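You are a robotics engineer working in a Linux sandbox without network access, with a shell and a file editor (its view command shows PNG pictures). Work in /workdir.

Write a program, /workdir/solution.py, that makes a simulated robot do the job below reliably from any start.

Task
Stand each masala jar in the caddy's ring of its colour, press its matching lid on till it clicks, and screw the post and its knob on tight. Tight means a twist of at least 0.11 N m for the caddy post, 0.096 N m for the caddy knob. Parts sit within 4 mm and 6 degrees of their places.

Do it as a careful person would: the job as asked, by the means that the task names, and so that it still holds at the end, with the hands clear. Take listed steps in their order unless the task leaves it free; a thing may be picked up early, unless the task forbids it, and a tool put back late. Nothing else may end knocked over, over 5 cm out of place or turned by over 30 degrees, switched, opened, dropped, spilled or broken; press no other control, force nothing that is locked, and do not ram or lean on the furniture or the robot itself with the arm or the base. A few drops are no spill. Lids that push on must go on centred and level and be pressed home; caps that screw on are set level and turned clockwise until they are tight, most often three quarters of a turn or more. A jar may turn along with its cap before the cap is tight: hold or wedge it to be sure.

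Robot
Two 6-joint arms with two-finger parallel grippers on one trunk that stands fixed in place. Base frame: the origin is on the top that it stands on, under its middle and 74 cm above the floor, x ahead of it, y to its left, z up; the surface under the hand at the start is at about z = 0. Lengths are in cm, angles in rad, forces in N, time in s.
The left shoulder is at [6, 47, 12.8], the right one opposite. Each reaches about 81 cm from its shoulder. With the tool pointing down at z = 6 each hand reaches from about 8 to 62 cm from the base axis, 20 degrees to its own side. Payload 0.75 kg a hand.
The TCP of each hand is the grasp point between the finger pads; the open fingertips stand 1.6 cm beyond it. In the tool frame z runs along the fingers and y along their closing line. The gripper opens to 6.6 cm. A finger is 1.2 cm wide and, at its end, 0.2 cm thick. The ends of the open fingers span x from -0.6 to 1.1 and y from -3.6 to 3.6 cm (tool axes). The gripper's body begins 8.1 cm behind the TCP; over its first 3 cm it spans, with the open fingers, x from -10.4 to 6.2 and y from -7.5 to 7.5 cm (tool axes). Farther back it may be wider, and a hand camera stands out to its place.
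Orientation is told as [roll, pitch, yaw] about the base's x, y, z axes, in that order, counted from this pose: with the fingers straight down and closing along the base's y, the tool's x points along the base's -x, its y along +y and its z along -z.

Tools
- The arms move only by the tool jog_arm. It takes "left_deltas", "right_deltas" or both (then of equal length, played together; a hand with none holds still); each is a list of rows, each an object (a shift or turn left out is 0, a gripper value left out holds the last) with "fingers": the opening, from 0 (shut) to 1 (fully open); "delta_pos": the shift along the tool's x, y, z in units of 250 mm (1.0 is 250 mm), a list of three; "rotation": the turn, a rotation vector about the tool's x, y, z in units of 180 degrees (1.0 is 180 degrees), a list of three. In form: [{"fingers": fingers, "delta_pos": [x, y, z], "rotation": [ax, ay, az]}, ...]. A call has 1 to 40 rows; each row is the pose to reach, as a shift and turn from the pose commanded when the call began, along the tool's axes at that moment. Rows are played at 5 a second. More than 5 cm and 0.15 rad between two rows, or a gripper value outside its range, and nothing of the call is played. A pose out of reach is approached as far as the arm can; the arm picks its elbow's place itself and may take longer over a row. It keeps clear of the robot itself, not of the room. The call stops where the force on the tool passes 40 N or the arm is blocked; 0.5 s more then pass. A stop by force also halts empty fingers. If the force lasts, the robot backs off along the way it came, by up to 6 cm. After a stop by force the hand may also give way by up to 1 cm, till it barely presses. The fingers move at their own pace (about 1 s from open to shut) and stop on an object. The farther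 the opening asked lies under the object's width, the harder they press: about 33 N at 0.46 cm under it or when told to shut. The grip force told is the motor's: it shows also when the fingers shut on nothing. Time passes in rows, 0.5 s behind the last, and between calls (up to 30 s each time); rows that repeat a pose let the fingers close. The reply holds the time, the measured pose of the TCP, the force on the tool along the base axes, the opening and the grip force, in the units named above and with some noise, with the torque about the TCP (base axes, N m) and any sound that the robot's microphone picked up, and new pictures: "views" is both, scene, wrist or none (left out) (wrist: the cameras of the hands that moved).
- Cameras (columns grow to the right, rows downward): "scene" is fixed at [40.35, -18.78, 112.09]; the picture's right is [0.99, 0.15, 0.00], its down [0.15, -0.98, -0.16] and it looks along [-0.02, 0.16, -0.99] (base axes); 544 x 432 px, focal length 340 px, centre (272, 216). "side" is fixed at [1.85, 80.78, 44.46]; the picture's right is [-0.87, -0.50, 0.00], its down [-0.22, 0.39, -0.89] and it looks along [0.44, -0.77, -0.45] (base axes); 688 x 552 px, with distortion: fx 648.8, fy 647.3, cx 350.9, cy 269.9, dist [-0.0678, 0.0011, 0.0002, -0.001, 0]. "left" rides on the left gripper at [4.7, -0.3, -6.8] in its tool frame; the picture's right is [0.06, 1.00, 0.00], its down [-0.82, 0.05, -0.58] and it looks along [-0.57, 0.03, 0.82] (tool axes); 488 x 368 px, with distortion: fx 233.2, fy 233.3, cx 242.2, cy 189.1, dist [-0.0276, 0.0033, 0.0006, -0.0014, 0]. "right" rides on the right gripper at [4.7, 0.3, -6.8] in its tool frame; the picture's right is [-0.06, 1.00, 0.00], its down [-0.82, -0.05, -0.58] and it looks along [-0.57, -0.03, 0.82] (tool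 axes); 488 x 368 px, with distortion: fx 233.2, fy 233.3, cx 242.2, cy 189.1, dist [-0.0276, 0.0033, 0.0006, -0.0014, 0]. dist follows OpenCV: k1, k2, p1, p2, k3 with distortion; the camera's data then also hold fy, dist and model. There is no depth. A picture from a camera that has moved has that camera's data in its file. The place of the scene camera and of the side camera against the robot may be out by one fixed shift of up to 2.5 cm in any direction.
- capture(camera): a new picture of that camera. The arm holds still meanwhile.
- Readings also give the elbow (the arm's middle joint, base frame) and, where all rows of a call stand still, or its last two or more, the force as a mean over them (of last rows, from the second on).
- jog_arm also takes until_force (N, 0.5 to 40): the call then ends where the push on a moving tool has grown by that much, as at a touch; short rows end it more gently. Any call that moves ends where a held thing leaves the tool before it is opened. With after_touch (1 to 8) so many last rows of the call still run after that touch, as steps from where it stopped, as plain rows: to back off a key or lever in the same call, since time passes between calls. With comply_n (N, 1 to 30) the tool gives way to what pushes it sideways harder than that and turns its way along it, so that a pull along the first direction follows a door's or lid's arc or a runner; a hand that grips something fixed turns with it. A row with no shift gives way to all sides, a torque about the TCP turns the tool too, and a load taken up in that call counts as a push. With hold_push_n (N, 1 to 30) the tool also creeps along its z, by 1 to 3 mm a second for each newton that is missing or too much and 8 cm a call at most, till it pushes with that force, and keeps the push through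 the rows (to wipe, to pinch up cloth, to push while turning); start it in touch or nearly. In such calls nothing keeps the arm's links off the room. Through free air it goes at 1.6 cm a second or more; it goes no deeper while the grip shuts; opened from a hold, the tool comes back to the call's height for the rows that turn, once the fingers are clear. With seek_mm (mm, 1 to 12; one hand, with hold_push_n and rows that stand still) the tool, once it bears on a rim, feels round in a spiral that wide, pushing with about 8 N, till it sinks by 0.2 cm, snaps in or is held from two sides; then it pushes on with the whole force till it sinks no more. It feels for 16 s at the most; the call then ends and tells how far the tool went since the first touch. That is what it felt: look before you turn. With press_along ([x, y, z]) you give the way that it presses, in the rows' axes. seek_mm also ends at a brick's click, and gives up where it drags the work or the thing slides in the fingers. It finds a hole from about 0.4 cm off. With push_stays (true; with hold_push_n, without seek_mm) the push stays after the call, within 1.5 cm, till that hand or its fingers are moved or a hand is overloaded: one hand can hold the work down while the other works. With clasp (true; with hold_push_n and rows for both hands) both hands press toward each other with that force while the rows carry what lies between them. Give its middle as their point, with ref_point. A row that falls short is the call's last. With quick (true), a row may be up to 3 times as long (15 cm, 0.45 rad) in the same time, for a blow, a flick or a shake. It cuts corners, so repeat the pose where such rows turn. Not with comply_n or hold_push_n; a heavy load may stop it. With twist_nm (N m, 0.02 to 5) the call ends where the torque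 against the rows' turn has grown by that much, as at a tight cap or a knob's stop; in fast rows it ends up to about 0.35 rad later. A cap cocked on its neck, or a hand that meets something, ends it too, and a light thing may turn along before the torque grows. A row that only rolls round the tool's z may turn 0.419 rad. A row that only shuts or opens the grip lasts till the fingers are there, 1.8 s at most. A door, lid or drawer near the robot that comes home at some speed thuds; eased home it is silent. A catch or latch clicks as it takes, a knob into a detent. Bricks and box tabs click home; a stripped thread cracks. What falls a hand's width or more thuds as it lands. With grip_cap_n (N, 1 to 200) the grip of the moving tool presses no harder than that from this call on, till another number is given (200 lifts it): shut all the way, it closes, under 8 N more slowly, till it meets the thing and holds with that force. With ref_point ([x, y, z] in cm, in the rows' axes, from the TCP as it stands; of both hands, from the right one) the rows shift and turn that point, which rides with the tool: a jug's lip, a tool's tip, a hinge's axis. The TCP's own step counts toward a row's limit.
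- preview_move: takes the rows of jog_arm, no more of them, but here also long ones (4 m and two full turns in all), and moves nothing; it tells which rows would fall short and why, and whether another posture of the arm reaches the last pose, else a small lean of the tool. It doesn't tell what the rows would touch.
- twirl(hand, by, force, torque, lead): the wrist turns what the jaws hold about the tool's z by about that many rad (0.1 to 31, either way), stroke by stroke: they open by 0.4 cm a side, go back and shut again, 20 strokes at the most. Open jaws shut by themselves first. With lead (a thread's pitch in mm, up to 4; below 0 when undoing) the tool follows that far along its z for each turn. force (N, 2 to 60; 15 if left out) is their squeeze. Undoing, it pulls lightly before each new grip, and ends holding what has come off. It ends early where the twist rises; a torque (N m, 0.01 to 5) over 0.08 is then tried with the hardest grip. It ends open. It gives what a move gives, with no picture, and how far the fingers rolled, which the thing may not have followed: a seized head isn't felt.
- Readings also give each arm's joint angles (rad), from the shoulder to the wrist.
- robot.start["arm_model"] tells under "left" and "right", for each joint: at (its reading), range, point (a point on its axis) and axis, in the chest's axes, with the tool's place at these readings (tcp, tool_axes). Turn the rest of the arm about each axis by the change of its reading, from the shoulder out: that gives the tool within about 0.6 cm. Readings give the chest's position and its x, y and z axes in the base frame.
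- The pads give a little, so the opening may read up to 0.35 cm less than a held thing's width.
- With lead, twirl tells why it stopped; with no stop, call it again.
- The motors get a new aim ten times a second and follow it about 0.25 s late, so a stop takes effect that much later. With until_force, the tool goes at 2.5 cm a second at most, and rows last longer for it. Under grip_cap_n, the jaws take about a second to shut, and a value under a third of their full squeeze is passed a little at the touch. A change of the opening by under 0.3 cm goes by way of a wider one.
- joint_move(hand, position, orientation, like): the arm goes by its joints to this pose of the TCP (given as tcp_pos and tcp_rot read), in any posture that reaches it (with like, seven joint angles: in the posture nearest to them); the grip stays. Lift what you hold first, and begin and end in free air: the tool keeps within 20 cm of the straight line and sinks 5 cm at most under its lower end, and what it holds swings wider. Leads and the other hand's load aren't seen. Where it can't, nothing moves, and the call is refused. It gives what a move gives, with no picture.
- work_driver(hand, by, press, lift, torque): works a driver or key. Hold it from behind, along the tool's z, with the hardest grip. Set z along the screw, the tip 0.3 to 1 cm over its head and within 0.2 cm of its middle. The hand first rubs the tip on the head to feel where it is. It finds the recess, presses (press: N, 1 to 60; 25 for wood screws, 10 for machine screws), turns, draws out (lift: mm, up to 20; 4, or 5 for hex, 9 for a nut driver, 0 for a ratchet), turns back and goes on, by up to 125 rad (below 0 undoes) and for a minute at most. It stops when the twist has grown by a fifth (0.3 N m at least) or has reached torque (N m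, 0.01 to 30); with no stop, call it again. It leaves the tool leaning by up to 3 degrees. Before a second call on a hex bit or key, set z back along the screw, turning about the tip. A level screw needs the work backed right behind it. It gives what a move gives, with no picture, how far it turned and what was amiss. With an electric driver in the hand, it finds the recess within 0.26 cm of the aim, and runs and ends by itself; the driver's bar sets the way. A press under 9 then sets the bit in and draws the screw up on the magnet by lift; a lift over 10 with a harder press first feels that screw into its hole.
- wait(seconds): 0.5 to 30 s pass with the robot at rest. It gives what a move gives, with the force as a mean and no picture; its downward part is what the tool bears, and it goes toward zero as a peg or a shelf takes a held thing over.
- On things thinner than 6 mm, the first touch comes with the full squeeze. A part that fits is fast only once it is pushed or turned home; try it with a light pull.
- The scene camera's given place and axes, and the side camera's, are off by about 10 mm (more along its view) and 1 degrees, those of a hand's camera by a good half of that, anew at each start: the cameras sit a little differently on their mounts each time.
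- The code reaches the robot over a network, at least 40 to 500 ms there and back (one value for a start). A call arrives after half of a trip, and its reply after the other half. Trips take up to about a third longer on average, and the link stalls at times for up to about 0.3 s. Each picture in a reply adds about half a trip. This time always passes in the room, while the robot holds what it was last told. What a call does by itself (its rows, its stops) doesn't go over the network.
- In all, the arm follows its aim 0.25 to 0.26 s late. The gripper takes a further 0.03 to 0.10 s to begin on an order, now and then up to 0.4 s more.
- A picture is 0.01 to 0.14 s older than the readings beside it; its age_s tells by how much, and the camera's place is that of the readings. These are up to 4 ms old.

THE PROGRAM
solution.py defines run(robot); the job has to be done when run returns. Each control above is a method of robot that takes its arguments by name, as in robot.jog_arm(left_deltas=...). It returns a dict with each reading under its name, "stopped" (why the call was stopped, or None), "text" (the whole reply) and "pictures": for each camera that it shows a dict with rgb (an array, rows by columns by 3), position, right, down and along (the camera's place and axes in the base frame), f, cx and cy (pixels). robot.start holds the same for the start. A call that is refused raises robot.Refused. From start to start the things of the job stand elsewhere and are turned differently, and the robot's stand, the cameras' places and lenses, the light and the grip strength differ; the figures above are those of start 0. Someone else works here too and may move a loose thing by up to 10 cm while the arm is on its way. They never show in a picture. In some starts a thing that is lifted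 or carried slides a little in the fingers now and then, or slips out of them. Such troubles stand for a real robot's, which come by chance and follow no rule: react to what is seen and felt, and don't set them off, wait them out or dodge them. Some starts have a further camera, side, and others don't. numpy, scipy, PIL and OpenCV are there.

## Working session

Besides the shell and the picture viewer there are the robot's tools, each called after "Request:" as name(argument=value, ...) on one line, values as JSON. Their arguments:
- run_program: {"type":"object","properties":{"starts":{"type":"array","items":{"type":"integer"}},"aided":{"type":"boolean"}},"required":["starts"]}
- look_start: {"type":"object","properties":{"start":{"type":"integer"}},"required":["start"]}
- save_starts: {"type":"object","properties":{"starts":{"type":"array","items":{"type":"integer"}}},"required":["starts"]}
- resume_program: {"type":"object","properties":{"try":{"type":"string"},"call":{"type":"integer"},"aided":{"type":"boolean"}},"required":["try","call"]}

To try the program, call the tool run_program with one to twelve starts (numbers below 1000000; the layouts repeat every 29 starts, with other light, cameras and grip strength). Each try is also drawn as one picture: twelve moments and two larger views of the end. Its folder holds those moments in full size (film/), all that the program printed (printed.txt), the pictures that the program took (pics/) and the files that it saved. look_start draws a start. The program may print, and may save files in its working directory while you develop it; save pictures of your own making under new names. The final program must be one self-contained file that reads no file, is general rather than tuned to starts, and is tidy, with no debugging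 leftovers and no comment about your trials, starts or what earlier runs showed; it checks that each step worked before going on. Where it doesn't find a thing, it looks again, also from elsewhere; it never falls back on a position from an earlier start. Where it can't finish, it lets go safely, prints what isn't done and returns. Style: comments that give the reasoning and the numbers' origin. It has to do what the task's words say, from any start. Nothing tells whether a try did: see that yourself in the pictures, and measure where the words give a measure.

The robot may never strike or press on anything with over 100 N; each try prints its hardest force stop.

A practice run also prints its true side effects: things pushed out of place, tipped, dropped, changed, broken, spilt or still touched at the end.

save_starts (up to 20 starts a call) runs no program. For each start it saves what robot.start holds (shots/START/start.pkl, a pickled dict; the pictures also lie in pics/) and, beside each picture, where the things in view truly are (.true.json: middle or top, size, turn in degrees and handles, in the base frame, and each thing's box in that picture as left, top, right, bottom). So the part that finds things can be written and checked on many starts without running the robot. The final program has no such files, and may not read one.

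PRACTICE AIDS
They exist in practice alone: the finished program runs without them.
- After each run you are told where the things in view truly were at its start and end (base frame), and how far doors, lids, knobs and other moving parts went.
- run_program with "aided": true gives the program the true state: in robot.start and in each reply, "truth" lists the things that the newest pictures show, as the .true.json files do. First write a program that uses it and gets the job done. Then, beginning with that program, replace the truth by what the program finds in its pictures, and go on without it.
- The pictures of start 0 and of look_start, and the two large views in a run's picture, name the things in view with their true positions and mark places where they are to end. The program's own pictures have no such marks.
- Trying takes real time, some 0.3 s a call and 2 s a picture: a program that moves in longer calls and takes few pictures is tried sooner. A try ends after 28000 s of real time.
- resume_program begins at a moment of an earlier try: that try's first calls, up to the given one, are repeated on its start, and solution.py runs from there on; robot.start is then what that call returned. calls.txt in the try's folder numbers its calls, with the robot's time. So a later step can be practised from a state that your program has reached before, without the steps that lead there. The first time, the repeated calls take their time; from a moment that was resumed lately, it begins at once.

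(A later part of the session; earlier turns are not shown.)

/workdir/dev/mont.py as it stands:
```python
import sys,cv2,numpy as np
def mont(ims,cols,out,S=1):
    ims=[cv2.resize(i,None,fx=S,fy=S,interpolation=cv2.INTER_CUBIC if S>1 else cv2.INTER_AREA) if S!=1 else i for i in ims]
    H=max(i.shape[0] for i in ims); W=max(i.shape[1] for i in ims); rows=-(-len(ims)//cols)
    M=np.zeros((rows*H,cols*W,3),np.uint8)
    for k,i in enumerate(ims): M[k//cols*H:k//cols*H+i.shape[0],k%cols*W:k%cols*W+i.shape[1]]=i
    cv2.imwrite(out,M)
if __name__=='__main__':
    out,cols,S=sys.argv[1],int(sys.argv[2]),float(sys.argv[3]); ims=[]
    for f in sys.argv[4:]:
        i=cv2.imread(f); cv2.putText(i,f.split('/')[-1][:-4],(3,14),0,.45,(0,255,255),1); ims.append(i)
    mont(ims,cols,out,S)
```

```bash
cd /workdir/dev; rm -f /tmp/m.png; python3 mont.py /tmp/m.png 3 0.5 ../runs/051_start211/ov/438.jpg ../runs/051_start211/ov/443.jpg ../runs/051_start211/ov/446.jpg; grep -n "\[446\] load\|\[45[0-9]\] fit refit" ../runs/051_start211/detail.txt | cut -c1-150
```

```text
732:  [446] load: d [-0.082 -0.005  1.53 ] turn [-0.  0. -0.] foot [-0.179  0.     2.85 ] at [14.768  0.607  1.116]
736:  [451] fit refit: d [ 0.006 -0.044 -0.126] turn [0. 0. 0.] sup 0.44 n 24
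737:  [451] fit refit: d [0.01  0.072 0.062] turn [ 0.  0. -0.] sup 0.43 n 23
742:  [452] fit refit: d [-0.025  0.061  0.046] turn [-0. -0. -0.] sup 0.85 n 46
744:  [454] fit refit: d [-0.012  0.027 -0.059] turn [-0.  0.  0.] sup 0.61 n 33
```

View /tmp/m.png

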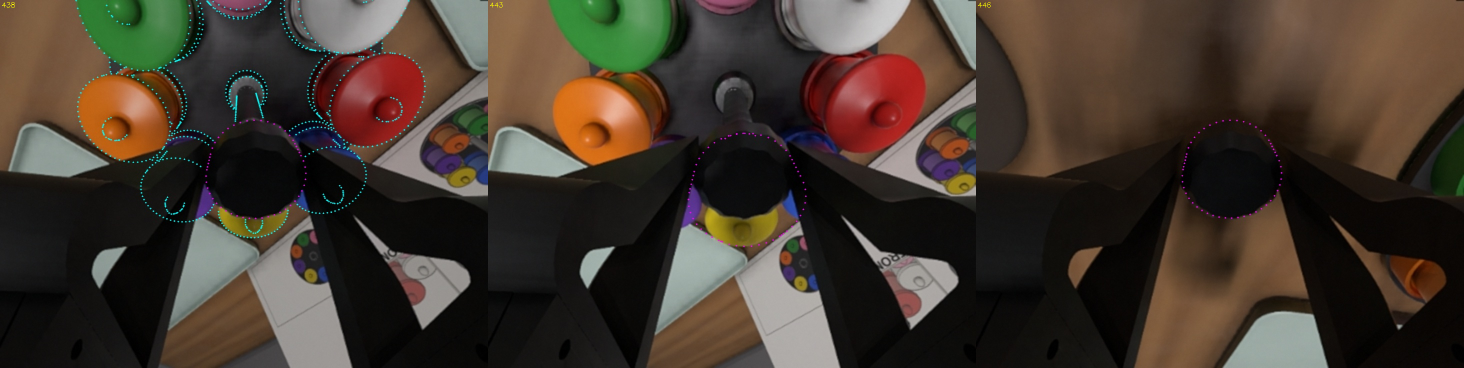

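```bash
cd /workdir; ls; wc -l src/*.py dev/sol.py; cat dev/build.sh
```

```text
dev
pics
runs
shots
solution.py
src
src_v1
start0
tmp
   109 src/a_head.py
   180 src/b_view.py
   145 src/c_shape.py
   294 src/d_arm.py
   137 src/e_find.py
   194 src/f_bench.py
   752 src/g_job.py
  1811 dev/sol.py
  3622 total
#!/bin/bash
cat /workdir/src/[a-z]_*.py > /workdir/dev/sol.py
```

```bash
cd /workdir; cat src/a_head.py src/b_view.py
```

```text
"""Assemble the spice caddy: eight jars, their lids, then the post and its knob.

The arms' readings are off by up to 6 degrees, so each arm first calibrates itself and its camera
on the caddy.  Every part is then measured from close by before it is gripped, again in the
fingers, and once more where it was put.  Lengths are in cm, angles in rad, forces in N.
"""
import contextlib
import copy
import functools
import itertools
import re

import cv2
import numpy as np
from scipy.optimize import least_squares, linear_sum_assignment
from scipy.spatial.transform import Rotation

UP = np.array([0.0, 0.0, 1.0])
LEVEL = np.eye(3)


class Trouble(Exception):
    """A step did not work; the message says what was seen or felt."""


# ---------------------------------------------------------------- geometry and kinematics

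def turn(vector):
    """Rotation matrix (or matrices) of a rotation vector."""
    return Rotation.from_rotvec(vector).as_matrix()


def turn_vector(matrix):
    return Rotation.from_matrix(matrix).as_rotvec()


def about_y(angle):
    c, s = np.cos(angle), np.sin(angle)
    return np.array([[c, 0, s], [0, 1, 0], [-s, 0, c]])


def about_z(angle):
    c, s = np.cos(angle), np.sin(angle)
    return np.array([[c, -s, 0], [s, c, 0], [0, 0, 1]])


def heading(angle):
    return np.array([np.cos(angle), np.sin(angle), 0.0])


def bearing(vector):
    return np.arctan2(vector[1], vector[0])


def apart(a, b):
    """Horizontal distance."""
    return np.hypot(a[..., 0] - b[..., 0], a[..., 1] - b[..., 1])


def tilt(axes):
    """Angle between a thing's own z axis and the vertical."""
    return np.arccos(np.clip(axes[2, 2], -1, 1))


def unit(vectors):
    return vectors / (np.linalg.norm(vectors, axis=-1, keepdims=True) + 1e-12)


def tipped(up):
    """The axes of a round thing that was tipped till its own z axis points along `up`."""
    return turn(unit(np.cross(UP, up)) * np.arccos(np.clip(up[2], -1, 1)))


FINGERS_DOWN = np.diag([-1.0, 1.0, -1.0])


def tool_axes(yaw, lean=0.0):
    """Fingers down, then leant by `lean` so that they point toward the heading `yaw`."""
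    return about_z(yaw) @ about_y(-lean) @ FINGERS_DOWN


# Links of robot.start["arm_model"]; the upper arm is cranked forward by CRANK.
SHOULDER = {"left": np.array([6.0, 47.0, 12.8]), "right": np.array([6.0, -47.0, 12.8])}
UPPER_ARM, FOREARM, HAND, CRANK = 30.59, 30.0, 19.97, 0.1958
JOINT_LOW = np.array([-3.054, -1.815, CRANK + 0.04, -3.054, -1.83, -3.054])   # the elbow stays bent
JOINT_HIGH = np.array([3.054, 1.222, 3.107, 3.054, 2.199, 3.054])


def forward(side, q):
    """TCP position and tool axes at the joint angles q."""
    axes = about_z(q[0])
    elbow = SHOULDER[side] + axes @ about_y(q[1] + CRANK)[:, 2] * UPPER_ARM
    axes = axes @ about_y(q[1] + q[2])
    wrist = elbow + axes[:, 2] * FOREARM
    axes = axes @ about_z(q[3]) @ about_y(q[4]) @ about_z(q[5])
    return wrist + axes[:, 2] * HAND, axes


def inverse(side, tcp, axes):
    """Joint angles, elbow up.  Beyond reach the elbow comes out straight."""
    wrist = tcp - axes[:, 2] * HAND - SHOULDER[side]
    bend = np.arccos(np.clip((wrist @ wrist - UPPER_ARM ** 2 - FOREARM ** 2)
                             / (2 * UPPER_ARM * FOREARM), -1, 1))
    rise = (np.arctan2(np.hypot(wrist[0], wrist[1]), wrist[2])
            - np.arctan2(FOREARM * np.sin(bend), UPPER_ARM + FOREARM * np.cos(bend)))
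    rest = (about_z(bearing(wrist)) @ about_y(rise + bend)).T @ axes
    return np.array([bearing(wrist), rise - CRANK, bend + CRANK, np.arctan2(rest[1, 2], rest[0, 2]),
                     np.arccos(np.clip(rest[2, 2], -1, 1)), np.arctan2(rest[2, 1], -rest[2, 0])])


# ---------------------------------------------------------------- pictures

# Three edges of a finger's silhouette as the hand camera sees them, each from its first to its
# second point: tool x, y beyond half the opening, tool z.  Triangulated from several openings.
FINGER_EDGES = np.array([[[1.31, 1.33, -0.98], [0.82, 0.135, 1.59]],
                         [[0.62, -0.01, 1.62], [-0.10, -0.01, 1.64]],
                         [[-0.35, 0.04, 1.17], [-2.65, 0.68, -5.05]]])


def finger_outline(opening):
    """Points along both fingers' silhouettes, and tangents, in the tool frame."""
    points, tangents = [], []
    for mirror in (-1, 1):
        for (first, last), count in zip(FINGER_EDGES + [0, opening / 2, 0], (14, 6, 20)):
            points.append(np.linspace(first, last, count) * [1, mirror, 1])
            tangents.append(np.tile((last - first) * [1, mirror, 1] * mirror, (count, 1)))
    return np.vstack(points), np.vstack(tangents)


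class View:
    """A picture with the place and axes of its camera."""

    def __init__(self, picture):
        self.rgb = np.ascontiguousarray(picture["rgb"])
        self.eye = np.array(picture["position"], float)
        self.axes = Rotation.from_matrix(np.array(
            [picture["right"], picture["down"], picture["along"]], float).T).as_matrix()
        self.focal = np.array([picture["f"], picture.get("fy", picture["f"])])
        self.middle = np.array([picture["cx"], picture["cy"]]) - 0.5   # pixel centres are whole
        self.lens = np.array(picture.get("dist", np.zeros(5)), float)
        lab = cv2.cvtColor(self.rgb.astype(np.float32) / 255, cv2.COLOR_RGB2Lab)
        self.lab = lab * np.float32([1.0, 1.5, 1.5])   # colour counts more than shading
        self.clear = np.zeros(self.rgb.shape[:2], np.float32)
        self.clear[4:-4, 4:-4] = 1

    def pixels(self, local):
        """Where points given in the camera's own frame show in the picture."""
        depth = np.maximum(local[..., 2], 1e-3)
        x, y = np.clip(local[..., 0] / depth, -3, 3), np.clip(local[..., 1] / depth, -3, 3)
        r2 = np.minimum(x * x + y * y, 4)
        k1, k2, p1, p2, _ = self.lens
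        gain = 1 + r2 * (k1 + r2 * k2)
        return np.stack([x * gain + 2 * p1 * x * y + p2 * (r2 + 2 * x * x),
                         y * gain + 2 * p2 * x * y + p1 * (r2 + 2 * y * y)], -1) * self.focal + self.middle

    def project(self, points):
        return self.pixels((points - self.eye) @ self.axes)

    def normals(self, points, tangents):
        """Pixels of outline points and the outline's unit normals there."""
        at = self.project(points)
        along = unit(self.project(points + 0.01 * tangents) - at)
        return at, np.stack([along[..., 1], -along[..., 0]], -1)

    def without(self, things):
        """The same view, less what lies behind some things: each a shape, its place and its axes."""
        view = copy.copy(self)
        view.clear = self.clear.copy()
        for shape, place, axes in things:
            points = shape.hull(place, axes)
            ahead = points[(points - self.eye) @ self.axes[:, 2] > 1]
            if len(ahead):
                cv2.fillConvexPoly(view.clear, cv2.convexHull(np.int32(self.project(ahead))), 0)
        return view

    def mask_fingers(self, tcp, axes, opening):
        """Leave out the fingers and all that lies outward of them, with a margin of 4 px."""
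        for mirror in (-1, 1):
            edges = (FINGER_EDGES + [0, opening / 2, 0]) * [1, mirror, 1]
            corners = self.project(tcp + edges.reshape(-1, 3) @ axes.T)
            far = 600 * np.array([mirror, 0])
            foot = 3 * corners[-1] - 2 * corners[-2]
            tip = [corners[2, 0], corners[1, 1] - 2]
            polygon = np.int32([corners[0] + far, *corners[:2], tip, *corners[2:], foot, foot + far])
            cv2.fillPoly(self.clear, [polygon], 0)
            cv2.polylines(self.clear, [polygon], True, 0, 7)


def sample(image, at):
    """Bilinear samples of an image at an array of pixels; zero outside it."""
    flat = at.reshape(-1, 2).astype(np.float32)
    padded = np.zeros((len(flat) // 1024 + 1, 1024, 2), np.float32)   # remap takes no long rows
    padded.reshape(-1, 2)[:len(flat)] = flat
    values = cv2.remap(image, padded, None, cv2.INTER_LINEAR)
    return values.reshape((-1,) + image.shape[2:])[:len(flat)].reshape(at.shape[:-1] + image.shape[2:])


def seen_colours(views, points):
    """The RGB values at some points of the room, from all views that show them."""
    pixels = [sample(view.rgb, at)[sample(view.clear, at) > 0.5] for view in views for at in [view.project(points)]]
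    return np.vstack(pixels) + 1.0 if sum(map(len, pixels)) else np.ones((1, 3))


def find_edges(view, at, normals, window, least=2.5):
    """The strongest edge near each pixel, sought along its normal: pixels and which were found."""
    steps = np.arange(-window - 1, window + 1.01, 0.5)
    across = at[:, None] + normals[:, None] * steps[:, None]
    profile = sample(view.lab, across)
    slope = np.linalg.norm(profile[:, 2:] - profile[:, :-2], axis=2)
    steps = steps[1:-1]
    peak = (slope[:, 1:-1] >= slope[:, :-2]) & (slope[:, 1:-1] > slope[:, 2:])
    peak &= sample(view.clear, across[:, 2:-2]) > 0.5
    merit = peak * np.sqrt(slope[:, 1:-1]) * np.exp(-0.5 * (steps[1:-1] / (0.8 * window)) ** 2)
    rows, best = np.arange(len(at)), merit.argmax(1) + 1
    before, top, after = slope[rows, best - 1], slope[rows, best], slope[rows, best + 1]
    shift = steps[best] + 0.25 * (before - after) / np.minimum(before - 2 * top + after, -1e-6)
    found = (merit.max(1) > 0) & (top > least)
    return at + normals * np.where(found, shift, 0)[:, None], found


def climb(score, spread, rounds=7, tries=500):
    """Maximise score(rows of parameters) by random search that narrows on the best so far."""
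    generator = np.random.default_rng(0)
    best, spread = np.zeros(len(spread)), np.array(spread, float)
    for _ in range(rounds):
        rows = best + generator.normal(size=(tries, len(spread))) * spread
        rows[0] = best
        scores = score(rows)
        best, spread = rows[scores.argmax()], spread * 0.6
    return best, scores.max()


class Fit:
    """A model's pose as found in pictures, with the edge pixels that bear it out."""

    def __init__(self, place, axes):
        self.place, self.axes = np.array(place, float), axes
        self.matches = []    # per view: model points, their edge pixels, normals
        self.support = 0.0   # share of the visible outline that lies on an edge
        self.count = 0


WIDE = (12, 10, 8, 6, 5, 4, 3, 2, 2)   # search windows, in px, for a rough first guess


def fit_outline(views, outline, place, axes, slack, windows=(5, 4, 3, 2, 2), hidden=None):
    """Move a model till its outline lies on the pictures' edges.

    outline(eye) gives points and tangents in the model's frame.  slack holds the standard
    deviations of the first guess: three shifts and three turns, along the base axes.
    """
    slack = np.maximum(np.array(slack, float), 1e-5)
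    change = np.zeros(6)
    fit = Fit(place, axes)
    for window in windows:
        fit.matches, visible = [], 0
        for view in views:
            points, tangents = outline(fit.axes.T @ (view.eye - fit.place))
            world = fit.place + points @ fit.axes.T
            at, normals = view.normals(world, tangents @ fit.axes.T)
            shown = sample(view.clear, at) > 0.5
            if hidden is not None:
                shown &= ~hidden(view.eye, world)
            edge, found = find_edges(view, at, normals, window)
            found &= shown
            visible += shown.sum()
            fit.matches.append((points[found], edge[found], normals[found]))

        def misses(x):
            moved = turn(x[3:]) @ axes
            return np.concatenate([((view.project(place + x[:3] + points @ moved.T) - edge) * normals).sum(1)
                                   for view, (points, edge, normals) in zip(views, fit.matches)])

        miss = misses(change)
        slopes = np.array([(misses(change + step) - miss) / 1e-4 for step in np.eye(6) * 1e-4]).T
        step, scale = np.zeros(6), max(0.5, window / 4)
        for _ in range(6):   # reweighted least squares, so that false edges count little
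            weight = 1 / (scale ** 2 + (miss + slopes @ step) ** 2)
            stiffness = slopes.T @ (slopes * weight[:, None]) + np.diag(slack ** -2)
            step = -np.linalg.solve(stiffness, slopes.T @ (weight * miss) + change / slack ** 2)
        change += step
        fit.place, fit.axes = place + change[:3], turn(change[3:]) @ axes
    close = np.abs(misses(change)) < 0.8
    ends = np.cumsum([len(points) for points, _, _ in fit.matches])
    fit.matches = [tuple(part[keep] for part in match)
                   for match, keep in zip(fit.matches, np.split(close, ends[:-1]))]
    fit.count, fit.support = close.sum(), close.sum() / max(visible, 1)
    return fit
```

```bash
cd /workdir; cat src/c_shape.py src/e_find.py
```

```text
# ---------------------------------------------------------------- the parts' shapes

class Shape:
    """A round part, given by its profile: (radius, height) from the foot up.

    It is pinched `pinch` above its foot, where the shut fingers read `width`.  From very close,
    its outline is to be trusted from the height `sharp` up.
    """

    def __init__(self, name, profile, pinch=None, width=None, creases=(), sharp=-1):
        self.name, self.pinch, self.width, self.creases, self.sharp = name, pinch, width, creases, sharp
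        self.r, self.z = np.array(profile, float).T
        self.radius, self.height = self.r.max(), self.z.max()
        self.tiers = [(r, z) for r, z in profile if not ((self.r >= r) & (self.z > z)).any()]
        # Outward normal of the underside, of each band between two circles, and of the top.
        self.normals = unit(np.vstack([[0, -1], np.c_[np.diff(self.z), -np.diff(self.r)], [0, 1]]))

    def blocks(self, eye, points, margin=0.0):
        """Which points the part hides from the eye; all in the part's own frame."""
        rays, span = unit(eye - points), self.radius + self.height / 2
        middle = np.maximum((([0, 0, self.height / 2] - points) * rays).sum(1), span + 0.2)
        walk = points[:, None] + rays[:, None] * (middle[:, None] + np.linspace(-span, span, 60))[..., None]
        radius = np.interp(walk[..., 2], self.z, self.r + margin, left=0, right=0)
        return (np.hypot(walk[..., 0], walk[..., 1]) < radius).any(1)

    def outline(self, eye, spacing=0.3):
        """Points and tangents of the silhouette and the visible creases, seen from the eye."""
        distance, toward = max(np.hypot(eye[0], eye[1]), 1e-6), bearing(eye)
        points, tangents = [], []
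        for i, (r, z) in enumerate(zip(self.r, self.z)):
            angle = np.linspace(0, 2 * np.pi, int(2 * np.pi * r / spacing) + 6, endpoint=False)
            below, above = (n_r * (distance * np.cos(angle - toward) - r) + n_z * (eye[2] - z) > 0
                            for n_r, n_z in self.normals[i:i + 2])
            (r0, z0), (r1, z1) = self.normals[i:i + 2]
            if r0 * z1 > z0 * r1:   # only a convex corner can be seen in silhouette
                angle = angle[below | above if i in self.creases else below != above]
                points.append(np.c_[r * np.cos(angle), r * np.sin(angle), np.full(len(angle), z)])
                tangents.append(np.c_[-np.sin(angle), np.cos(angle), np.zeros(len(angle))])
            grazing = (r - z1 / r1 * (eye[2] - z)) / distance if i + 1 < len(self.r) and r1 > 0.01 else 2
            if abs(grazing) < 1:
                for angle in toward + np.array([-1, 1]) * np.arccos(grazing):
                    first, last = (self.r[k] * heading(angle) + self.z[k] * UP for k in (i, i + 1))
                    count = int(np.linalg.norm(last - first) / spacing) + 1
                    points.append(first + (np.arange(count)[:, None] + 0.5) / count * (last - first))
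                    tangents.append(np.tile(last - first, (count, 1)))
        points, tangents = np.vstack(points), np.vstack(tangents)
        seen = ~self.blocks(eye, points, -0.04)
        return points[seen], tangents[seen]

    def extent(self, cos):
        """Heights over its foot's middle of its lowest and highest point, at tilts with these cosines."""
        along, across = np.multiply.outer(cos, self.z), np.multiply.outer(np.sqrt(np.abs(1 - cos ** 2)), self.r)
        return (along - across).min(-1), (along + across).max(-1)

    def hull(self, place, axes):
        """Points all over the part's surface, in a given pose."""
        return place + np.vstack([circles(z * UP[None], r, 16)[0] for r, z in zip(self.r, self.z)]) @ axes.T

    def sharp_outline(self, eye):
        points, tangents = self.outline(eye)
        return points[points[:, 2] > self.sharp], tangents[points[:, 2] > self.sharp]


# Profiles fitted to close pictures from several sides.
JAR = Shape("jar", [(2.53, 0), (2.87, 6.2), (2.8, 6.4)], 4.9, 5.43)
LID = Shape("lid", [(3.2, 0), (3.2, 0.52), (2.7, 0.98), (0.72, 1.4), (0.75, 2.0), (0.62, 2.4),
                    (0.33, 2.87), (0.1, 3.0)], 2.0, 1.38)
POST = Shape("post", [(1.55, 0), (1.55, 0.45), (0.88, 0.6), (0.88, 10.32), (0.8, 10.4), (0.29, 10.41),
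                      (0.29, 11.38), (0.18, 11.5)], 6.8, 1.66, creases=(4,), sharp=10)   # its shaft mirrors
KNOB = Shape("knob", [(1.22, 0), (1.22, 1.6), (1.82, 1.62), (1.82, 2.95), (1.5, 3.3)], 1.7, 3.62)
# The caddy is a round plate with eight rings and, in its middle, a hub that bears the post's stud.
PLATE = Shape("plate", [(12.5, 0), (12.5, 1.0)])
RING = Shape("ring", [(3.26, 0), (3.26, 1.8)], creases=(1,))
HUB = Shape("hub", [(1.95, 0), (1.62, 0.73), (0.28, 0.75), (0.28, 2.0)], creases=(1,))

# The rings follow each other counter-clockwise in this order.  Hue (degrees) and saturation are
# those that the hand cameras show.
SHADES = {"blue": (224, 0.67), "red": (2, 0.74), "white": (0, 0), "pink": (336, 0.42),
          "green": (120, 0.55), "orange": (26, 0.82), "purple": (268, 0.54), "yellow": (52, 0.77)}
COLOURS = list(SHADES)
RINGS = 9.09 * np.array([heading(i * np.pi / 4) for i in range(8)])
RING_TOP = PLATE.height + RING.height


def circles(centres, radius, count):
    """Points and tangents of level circles."""
    spokes = np.array([heading(a) for a in np.linspace(0, 2 * np.pi, count, endpoint=False)])
    return ((centres[:, None] + radius * spokes).reshape(-1, 3),
            np.tile(np.cross(UP, spokes), (len(centres), 1)))


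RING_OUTLINE = circles(RINGS + RING_TOP * UP, RING.radius, 48)


def colour_maps(view, vivid=1.0):
    """For each colour, how well every pixel and its neighbours match it, from 0 to 1.

    With vivid at 1 the rings stand out from the wood; the jars are paler than that.
    """
    hue, saturation, value = cv2.split(cv2.cvtColor(view.rgb.astype(np.float32), cv2.COLOR_RGB2HSV))
    maps = {}
    for colour, (own_hue, own_saturation) in SHADES.items():
        if colour == "white":
            match = np.clip((0.2 - saturation) / 0.08, 0, 1) * np.clip((value - 80) / 30, 0, 1)
        else:
            match = np.exp(-0.5 * (((hue - own_hue + 180) % 360 - 180) / 10) ** 2) * (value > 30)
            match *= np.clip((saturation - vivid * (0.24 if own_saturation < 0.6 else 0.51)) / 0.16, 0, 1)
        maps[colour] = cv2.GaussianBlur((match * view.clear).astype(np.float32), (0, 0), 2)
    return maps


def ring_score(view, maps, places, axes, tops=(RING_TOP,) * 8):
    """How well the rings' colours show where each of many poses of the caddy would put them.

    tops are the heights of the rings, or of the jars or lids that fill them.
    """
    total = 0
    for colour, ring, top in zip(COLOURS, RINGS, tops):
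        points = circles((ring + top * UP)[None], 2.7, 10)[0]
        world = places[:, None] + points @ np.swapaxes(axes, -1, -2)
        total = total + sample(maps[colour], view.project(world)).mean(1) * (0.3 if colour == "white" else 1)
    return total


def search_caddy(view, near, within, tops=(RING_TOP,) * 8):
    """By its ring colours alone, the caddy's score (up to 7.3), place and axes."""
    maps = colour_maps(view)
    grid = np.mgrid[-within:within + 0.1:1.5, -within:within + 0.1:1.5, 0:1].reshape(3, -1).T + near
    yaws = np.radians(np.arange(0, 360, 9))
    scores = np.array([ring_score(view, maps, grid, about_z(yaw), tops) for yaw in yaws])
    i, j = np.unravel_index(scores.argmax(), scores.shape)
    x, score = climb(lambda x: ring_score(view, maps, grid[j] + x * [1, 1, 0], turn((yaws[i] + x[:, 2:]) * UP), tops),
                     [0.8, 0.8, 0.08], rounds=4)
    return score, grid[j] + x * [1, 1, 0], about_z(yaws[i] + x[2])


def match_rings(view, place, axes):
    """The empty caddy's pose, free in all six ways, in the picture of an uncalibrated camera."""
    maps = colour_maps(view)
    x, _ = climb(lambda x: ring_score(view, maps, place + x[:, :3], turn(x[:, 3:]) @ axes),
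                 [2, 2, 1, 0.05, 0.05, 0.1])
    return fit_outline([view], lambda eye: RING_OUTLINE, place + x[:3], turn(x[3:]) @ axes,
                       [2, 2, 2, 0.1, 0.1, 0.1], (10, 8, 8, 6, 6, 4, 4, 3, 2, 2))


# ---------------------------------------------------------------- finding the parts

def edge_field(view):
    """Each pixel's edge direction as a doubled angle: near length 1 on a clear edge, 0 if plain."""
    smooth = cv2.GaussianBlur(view.lab, (0, 0), 0.7)
    gx, gy = (cv2.Sobel(smooth, cv2.CV_32F, *order) / 8 for order in ((1, 0), (0, 1)))
    xx, yy, xy = (cv2.GaussianBlur((a * b).sum(2), (0, 0), 0.8) for a, b in ((gx, gx), (gy, gy), (gx, gy)))
    grain = 1.2   # Lab units per pixel; the wood's grain and the sensor's noise stay below it
    return np.dstack([(xx - yy) / (xx + yy + grain ** 2), 2 * xy / (xx + yy + grain ** 2), view.clear])


@functools.lru_cache(None)
def coarse_outline(shape, distance, height, standing):
    points, tangents = shape.outline(np.array([distance + 0.1, 0, height]), 0.55)
    if shape is POST and standing:   # its shaft mirrors the table, and any tray's rim looks like it
        keep = (points[:, 2] < 0.7) | (points[:, 2] > POST.sharp) | (np.arange(len(points)) % 6 == 0)
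        points, tangents = points[keep], tangents[keep]
    return np.float32(points), np.float32(unit(tangents))


def outline_match(view, field, shape, places, ups):
    """For a part at each place, its axis along each of `ups`: its outline's summed match with
    the edges, and the visible share, both as fractions of the whole outline."""
    match, share = np.zeros((2, len(places)), np.float32)
    away = view.eye - places
    height = (away * ups).sum(1)
    aside = away - height[:, None] * ups
    bands = 2 * np.round((np.linalg.norm(aside, axis=1) + 1j * height) / 2)   # one outline serves 2 cm
    shown = sample(view.clear, view.project(places + shape.height / 2 * ups)) > 0.5
    shown &= (np.linalg.norm(away, axis=1) < 58) & (-away @ view.axes[:, 2] > 4)
    for band in np.unique(bands[shown]):
        chosen = np.flatnonzero(shown & (bands == band))
        points, tangents = coarse_outline(shape, band.real, band.imag, ups[:, 2].min() == 1)
        facing, up = unit(aside[chosen]), ups[chosen]
        to_camera = np.float32(np.stack([facing, np.cross(up, facing), up], 1) @ view.axes)
        local, along = points @ to_camera - np.float32(away[chosen] @ view.axes)[:, None], tangents @ to_camera
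        dx, dy = (along[..., i] * local[..., 2] - along[..., 2] * local[..., i] for i in (0, 1))
        cos, sin, clear = np.moveaxis(sample(field, view.pixels(local)), -1, 0)
        agreement = (cos * (dy * dy - dx * dx) - sin * 2 * dx * dy) / (dx * dx + dy * dy + 1e-9)
        match[chosen], share[chosen] = (agreement * clear).mean(1), clear.mean(1)
    return match, share


def scan(views, shapes, low, high):
    """Parts that stand on the table between two corners: (score, shape, place), best first.

    All views vote on one grid.  Where two finds overlap, the better one stays, or both if they are
    of different shapes and nearly as good.
    """
    pitch = min(view.eye[2] for view in views) / 90   # about 2.5 px
    grid = np.moveaxis(np.mgrid[low[0]:high[0]:pitch, low[1]:high[1]:pitch, 0.2:1], 0, -1)[:, :, 0]
    fields, places, finds = [edge_field(view) for view in views], grid.reshape(-1, 3), []
    for shape in shapes:
        votes, weight = 0, 0.25   # a place seen only in part, or once, counts for less
        for view, field in zip(views, fields):
            match, share = np.reshape(outline_match(view, field, shape, places, 0 * places + UP), (2, *grid.shape[:2]))
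            votes, weight = votes + cv2.dilate(match, np.ones((3, 3))), weight + share
        score = cv2.GaussianBlur(votes / weight, (0, 0), 0.8)
        peaks = (score >= cv2.dilate(score, np.ones((9, 9)))) & (score > 0.2)
        finds += [(value, shape, place) for value, place in zip(score[peaks], grid[peaks])]
    kept = []
    for value, shape, place in sorted(finds, key=lambda find: -find[0]):
        if all(apart(place, other) > 0.9 * (shape.radius + rival.radius) or rival is not shape and value > better - 0.06
               for better, rival, other in kept):
            kept.append((value, shape, place))
    return kept


def rummage(views, shape, colour, low, high, could_rest):
    """The likeliest poses of a part that may lie askew or on its side, its middle between two corners.

    Random poses are tried on blurred edges; the best 300 then climb on ever sharper ones.  Left
    out are those in which it could not rest, and those upside down, which the hand could not right.
    """
    generator, fields = np.random.default_rng(0), [edge_field(view) for view in views]
    maps = [np.dstack([colour_maps(view, 0.5)[colour] if colour else view.clear, view.clear]) for view in views]

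    def coloured(middles):
        own, clear = sum(sample(layers, view.project(middles)) for view, layers in zip(views, maps)).T
        return own / (clear + 0.5)

    def scores(middles, ups, blur):
        places = middles - shape.height / 2 * ups
        match, share = np.sum([outline_match(view, cv2.GaussianBlur(field, (0, 0), blur), shape, places, ups)
                               for view, field in zip(views, fields)], 0)
        return match / (share + 1) * (0.5 + coloured(middles)) * (could_rest(shape, places, ups) & (ups[:, 2] > -0.5))

    middles = generator.uniform(low, high, (int(40 * np.prod(high - low)), 3))
    middles = middles[np.argsort(-coloured(middles) * generator.uniform(0.3, 1, len(middles)))[:150000]]
    ups = unit(generator.normal(size=middles.shape) + 1.3 * UP)
    best = np.argsort(-scores(middles, ups, 3))[:300]
    for jitter in 0.5 * 0.75 ** np.arange(8):
        noise = generator.normal(size=(2, 30, len(best), 3)) * jitter * (np.arange(30) > 0)[:, None, None]
        middles = (middles[best] + noise[0]).reshape(-1, 3)
        ups = unit(ups[best] + noise[1] / max(shape.radius, shape.height / 2)).reshape(-1, 3)
        merit = scores(middles, ups, 0.5 + 4 * jitter).reshape(30, -1)
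        best = (merit.argmax(0) * len(best) + np.arange(len(best)))[np.argsort(-merit.max(0))]
    kept = []
    for middle, up in zip(middles[best], ups[best]):
        if all(np.linalg.norm(middle - other[0]) + 2 * np.linalg.norm(up - other[1]) > 1.5 for other in kept):
            kept.append((middle, up))
    return [(middle - shape.height / 2 * up, tipped(up)) for middle, up in kept[:12]]


def find_wall(views, middle):
    """The x of the table's back edge, 34 to 40 cm behind the caddy: the line, to both sides of
    the card, across which the colour changes most."""
    grid = np.moveaxis(np.mgrid[32:42:0.25, -60:61:2, 0:1], 0, -1)[:, :, 0]
    grid, change = grid[:, np.abs(grid[0, :, 1]) > 24] + middle * [1, 1, 0], 0
    for view in views:
        lab, clear = (sample(image, view.project(grid)) for image in (view.lab, view.clear))
        change = change + ((lab[4:] - lab[:-4]) * (clear[4:] * clear[:-4])[..., None]).sum(1)
    return grid[2 + np.linalg.norm(change, axis=1).argmax(), 0, 0]


def fit_close(view, shape, place):
    """A standing part in a view from between the fingers, where a guess that is 4 mm off already
    lies beyond the search windows."""
    best = max((fit_outline([view], shape.sharp_outline, place + shift, LEVEL, [0.2, 0.2, 0.2, 0, 0, 0], WIDE)
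                for shift in np.mgrid[-1:2, -1:2, -1:2].reshape(3, -1).T * 0.35), key=lambda fit: fit.support)
    return fit_outline([view], shape.outline, best.place, LEVEL, [0.1, 0.1, 0.1, 0, 0, 0], (3, 2, 2))


def colour_misses(views, white, shape, place, axes=LEVEL):
    """How far a part's colour is from each of the eight, on a wheel of hue with white in its middle.

    The palest two fifths of its pixels are left out: a jar's bottom mirrors the lamp.
    """
    inside = np.vstack([circles(z * UP[None], 0.8 * np.interp(z, shape.z, shape.r), 12)[0]
                        for z in np.linspace(0.1, 0.9, 7) * shape.height])
    pixels = seen_colours(views, place + inside @ axes.T) / white
    paleness = pixels.min(1) / pixels.max(1)
    rgb = np.median(pixels[paleness <= np.quantile(paleness, 0.6)], 0)
    hue, saturation, _ = cv2.cvtColor(np.float32(rgb)[None, None], cv2.COLOR_RGB2HSV)[0, 0]
    wheel = np.array([s * np.exp(1j * np.radians(h)) for h, s in [(hue, saturation), *SHADES.values()]])
    return 1.5 * np.abs(wheel[1:] - wheel[0])
```

```bash
cd /workdir; cat src/f_bench.py
```

```text
# ---------------------------------------------------------------- the bench, and room to move

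TRAY_RIM = 1.8   # the height of the two trays that flank the caddy
ARM_BASE = 10.4  # the radius of the base that each arm stands on


class Part:
    """One of the 18 parts: where its foot was last seen, and its seat in the caddy's frame."""

    def __init__(self, shape, colour=None):
        self.shape, self.colour = shape, colour
        self.name = f"{colour} {shape.name}" if colour else shape.name
        self.place, self.axes = None, LEVEL
        self.seat = None    # measured once it is mounted
        self.fast = False   # clicked on or caught by its thread: it must not be lifted any more
        self.lost = False   # it fell, or was not where it had been seen
        self.blanks = []    # places where a close look did not find it
        self.barred = []    # tool axes with which the fingers did not get down to it
        self.trips = self.troubles = 0

    @property
    def pinch(self):
        return self.place + self.shape.pinch * self.axes[:, 2]

    @property
    def stands(self):
        """Whether it stands upright on the table or a tray."""
        return self.place[2] < 0.9 and tilt(self.axes) < 0.1

    def is_like(self, misses):
        """Whether a thing with these colour misses can be this part."""
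        return not self.colour or misses[COLOURS.index(self.colour)] < misses.min() + 0.15

    def blanks_at(self, place):
        return sum(apart(blank, place) < 2 for blank in self.blanks)

    def miss(self, place):
        """Note that it was not at a place where it had been seen."""
        self.blanks.append(place)
        self.lost = not self.fast

    def cylinders(self):
        """Upright cylinders that cover it: x, y, top, radius."""
        slant = np.sin(tilt(self.axes))
        return [(*(self.place + z * self.axes[:, 2] + r * slant * UP), r) for r, z in self.shape.tiers]


def hand_points(opening):
    """Points on the fingers and on the gripper's body in the tool frame, each with a radius.  High
    up they lie at most 3 cm apart, so that the thin post cannot pass between them."""
    points = []
    for mirror in (-1, 1):
        # A finger widens and thickens from its tip up: the points' x, their way out from the pad, and z.
        for xs, ways, z in [((-0.3, 0.8), [0.14], 1.62), ((-0.6, 1.1), [0.75], 0.3), ((-1.1, 1.35), [1.35], -1),
                            ((-2, 2), [0, 2.4], -3.3), ((-2.7, 0, 2.7), [0, 3], -5.5)]:
            points += [(x, mirror * (opening / 2 + way), z, 0) for x in xs for way in ways]
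        # The rail, the camera on the +x side and the block on the -x side.
        rail = [(x, y, -8.1) for x in (-3, 0, 3) for y in (1.4, 4.4, 7.5)] + [(0, 7.5, -11)]
        points += [(x, mirror * y, z, 0.7) for x, y, z in [
            *rail, (6.2, 1.2, -6.2), (-7, 2.5, -10), (-10.4, 2.5, -9.5), (-12, 2.5, -14)]]
    return np.array(points + [(0, 0, -HAND, 5)])


class Bench:
    """What stands round the arms."""

    def __init__(self, middle):
        self.caddy = self.middle = middle   # the caddy starts midway between the table's ends
        self.wall = middle[0] + 34          # as near as it can be, till it is measured
        self.parts = ([Part(shape, colour) for shape in (JAR, LID) for colour in COLOURS]
                      + [Part(POST), Part(KNOB)])

    def part(self, shape, colour=None):
        return next(part for part in self.parts if part.shape is shape and part.colour == colour)

    def base(self, part):
        """The part that this one is mounted on; None for those that stand on the caddy itself."""
        below = {LID: JAR, KNOB: POST}.get(part.shape)
        return below and self.part(below, part.colour)

    def furniture_room(self, points):
        """Distance to the walls at the table's right and back edges, and to the instruction card,
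        which leans back by 35 degrees."""
        x, y, z = np.moveaxis(points - [self.wall, self.middle[1], 0], -1, 0)
        card = np.maximum.reduce([np.abs(y) - 22, 0.82 * (-21 - x) + 0.57 * z, z - 25])
        return np.minimum.reduce([62.5 + y, -x, card])

    def is_table(self, place):
        """Whether a loose part could stand there."""
        return (self.furniture_room(place) > 0 and place[1] < self.middle[1] + 63
                and apart(place, self.caddy) > PLATE.radius + 1 and apart(place, UP) > 6
                and all(apart(place, shoulder) > ARM_BASE + 0.6 for shoulder in SHOULDER.values()))

    def could_rest(self, shape, places, ups):
        """Whether a part could rest at these places with its axis along `ups`, within 6 mm: on
        the table, a tray or the caddy, and neither in them nor in the card, whose pictures mislead."""
        lowest, off = places[..., 2] + shape.extent(ups[..., 2])[0], apart(places, self.caddy) - PLATE.radius
        return ((lowest > PLATE.height * (off < -1) - 0.6) & ((lowest < 1.2) | (off < shape.radius))
                & (self.furniture_room(places + shape.height / 2 * ups) > 0))

    def room(self, points, radii, skip, doubt=0.0):
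        """Least distance of balls (along the last axis) from everything but the part `skip`.

        Round things count as upright cylinders, loose ones `doubt` wider than they are.
        """
        # x, y, top and radius of the robot's mast and the caddy,
        posts = [(0, 0, 200, 2.5), (0, 0, 6, 5.5), (*self.caddy[:2], RING_TOP, PLATE.radius + doubt)]
        # and of the arms' bases and shoulders.
        posts += [(*s[:2], top, r) for s in SHOULDER.values() for top, r in [(7.8, ARM_BASE), (18, 6.5)]]
        posts = np.array(posts + [(*top, r + doubt) for part in self.parts
                                  if part is not skip and part.place is not None for *top, r in part.cylinders()])
        gaps = np.maximum(apart(points[..., None, :], posts) - posts[:, 3], points[..., 2:] - posts[:, 2])
        return (np.minimum(gaps.min(-1), self.furniture_room(points)) - radii).min(-1)

    def arm_room(self, arm, poses, opening, skip, doubt=0.0, load=np.zeros((0, 4))):
        """For each pose, the room round the hand, what it carries and the elbow.  With any doubt,
        the rim of a tray may be anywhere."""
        hand, joints = hand_points(opening), [inverse(arm.side, *pose) for pose in poses]
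        balls = np.vstack([hand, load])
        points = np.array([tcp + balls[:, :3] @ axes.T for tcp, axes in poses])
        below = (points[..., 2] - balls[:, 3]).min(1) - TRAY_RIM * (doubt > 0)
        # The elbow, whose housing stands out 7.3 cm, swings back when the hand comes near its shoulder.
        elbows = np.array([arm.shoulder + about_z(q[0]) @ about_y(q[1] + CRANK)[:, 2] * UPPER_ARM for q in joints])
        # The robot keeps the hand, as it reads it, out of a cylinder round its base (size from preview_move).
        readings = [forward(arm.side, q - arm.offsets) for q in joints]
        read = np.array([tcp + hand[:, :3] @ axes.T for tcp, axes in readings])
        guard = np.maximum(apart(read, arm.shoulder) - 11.3, read[..., 2] - 8.6).min(1)
        return np.minimum.reduce([below, self.room(points, balls[:, 3], skip, doubt), guard,
                                  self.furniture_room(elbows) - 7.3])

    def free_spot(self, part):
        """Where both arms reach and a part can wait: the bare strip in front of the caddy."""
        spots = np.mgrid[11:26, -22:23, 0:1].reshape(3, -1).T
        spots = spots[(spots[:, 0] < 18) | (np.abs(spots[:, 1]) <= 10)] + self.middle * [0, 1, 0]   # clear of the trays
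        room = self.room(spots[:, None] + UP, part.shape.radius, part)
        farther = np.max([apart(spots, shoulder) for shoulder in SHOULDER.values()], 0)
        return spots[np.argmax(np.minimum(room, 4) + 0.15 * np.minimum(room, 9) - 0.15 * farther)]


# ---------------------------------------------------------------- how to hold a part

# The last three serve to stand up a part that lies on its side.
LEANS = np.array([-0.45, -0.3, -0.15, 0, 0.06, 0.12, 0.18, 0.25, 0.35, 0.45, 0.55, 0.7, 0.85, 1.0])


def pinch_point(shape):
    """The tool frame's point that goes to a part's axis: the middle of the pads' tips, or the
    wrist's own axis for a part that is to be screwed."""
    return np.array([0.0 if shape in (POST, KNOB) else 0.25, 0, 1.2])


def grip_pose(shape, place, axes, stance=LEVEL):
    """The pose in which a tool with these axes holds a part; stance is the part's own axes."""
    return place + shape.pinch * stance[:, 2] - axes @ pinch_point(shape), axes


def headroom(shape, stance):
    """How far above their grip the fingertips are 1 cm clear of the part."""
    return shape.extent(stance[2, 2])[1] - shape.pinch * stance[2, 2] + 1.4


def look_pose(shape, place, axes, stance=LEVEL):
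    """From where a part is measured before it is gripped: just above it, and 6 cm back."""
    return grip_pose(shape, place + headroom(shape, stance) * UP - 6 * axes[:, 2], axes, stance)


def gape(width):
    """The opening with which the fingers go round a part."""
    return min(1.4 * width + 1.3, OPEN)


def grips(bench, arm, part, place, rise, stance=LEVEL):
    """For each of LEANS, the cost of the best yaw to hold the part at a place, and that yaw.

    Against the part, the tool leans about the closing line only, so that both pads meet it at
    one height.  The hand must be able to rise straight up from there by `rise`.
    """
    span = 140 if tilt(stance) < 0.5 else 180
    yaws = bearing(place - arm.shoulder) + np.radians(np.arange(-span, span + 1, 10))
    costs = np.full((len(LEANS), len(yaws)), np.inf)
    for (i, lean), (j, yaw) in itertools.product(enumerate(LEANS), enumerate(yaws)):
        tcp, axes = grip_pose(part.shape, place, stance @ tool_axes(yaw, lean), stance)
        poses = [(tcp, axes), (tcp + rise * UP, axes)]
        stretch, q = arm.stretch(*poses[1]), np.array([inverse(arm.side, *pose) for pose in poses])
        # Near a straight wrist, two joints would have to spin for a small turn of the tool.
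        if stretch < 0 and ((q > JOINT_LOW + 0.12) & (q < JOINT_HIGH - 0.12)).all() and q[:, 4].min() > 0.25:
            room = min(bench.arm_room(arm, poses, gape(part.shape.width), part).min(),
                       bench.arm_room(arm, [look_pose(part.shape, place, axes, stance)], OPEN, part)[0])
            barred = sum(np.trace(axes.T @ other) > 2.9 for other in part.barred)   # within 0.3 rad
            costs[i, j] = (4 * tilt(-axes) ** 2 + 40 * axes[2, 1] ** 2 + 0.12 * q[0, 5] ** 2 + 5 * barred
                           + 0.5 * max(stretch + 2, 0) ** 2 + 2 * max(1.5 - room, 0) ** 2 + 20 * max(0.4 - room, 0))
    return costs.min(1), yaws[costs.argmin(1)]
```

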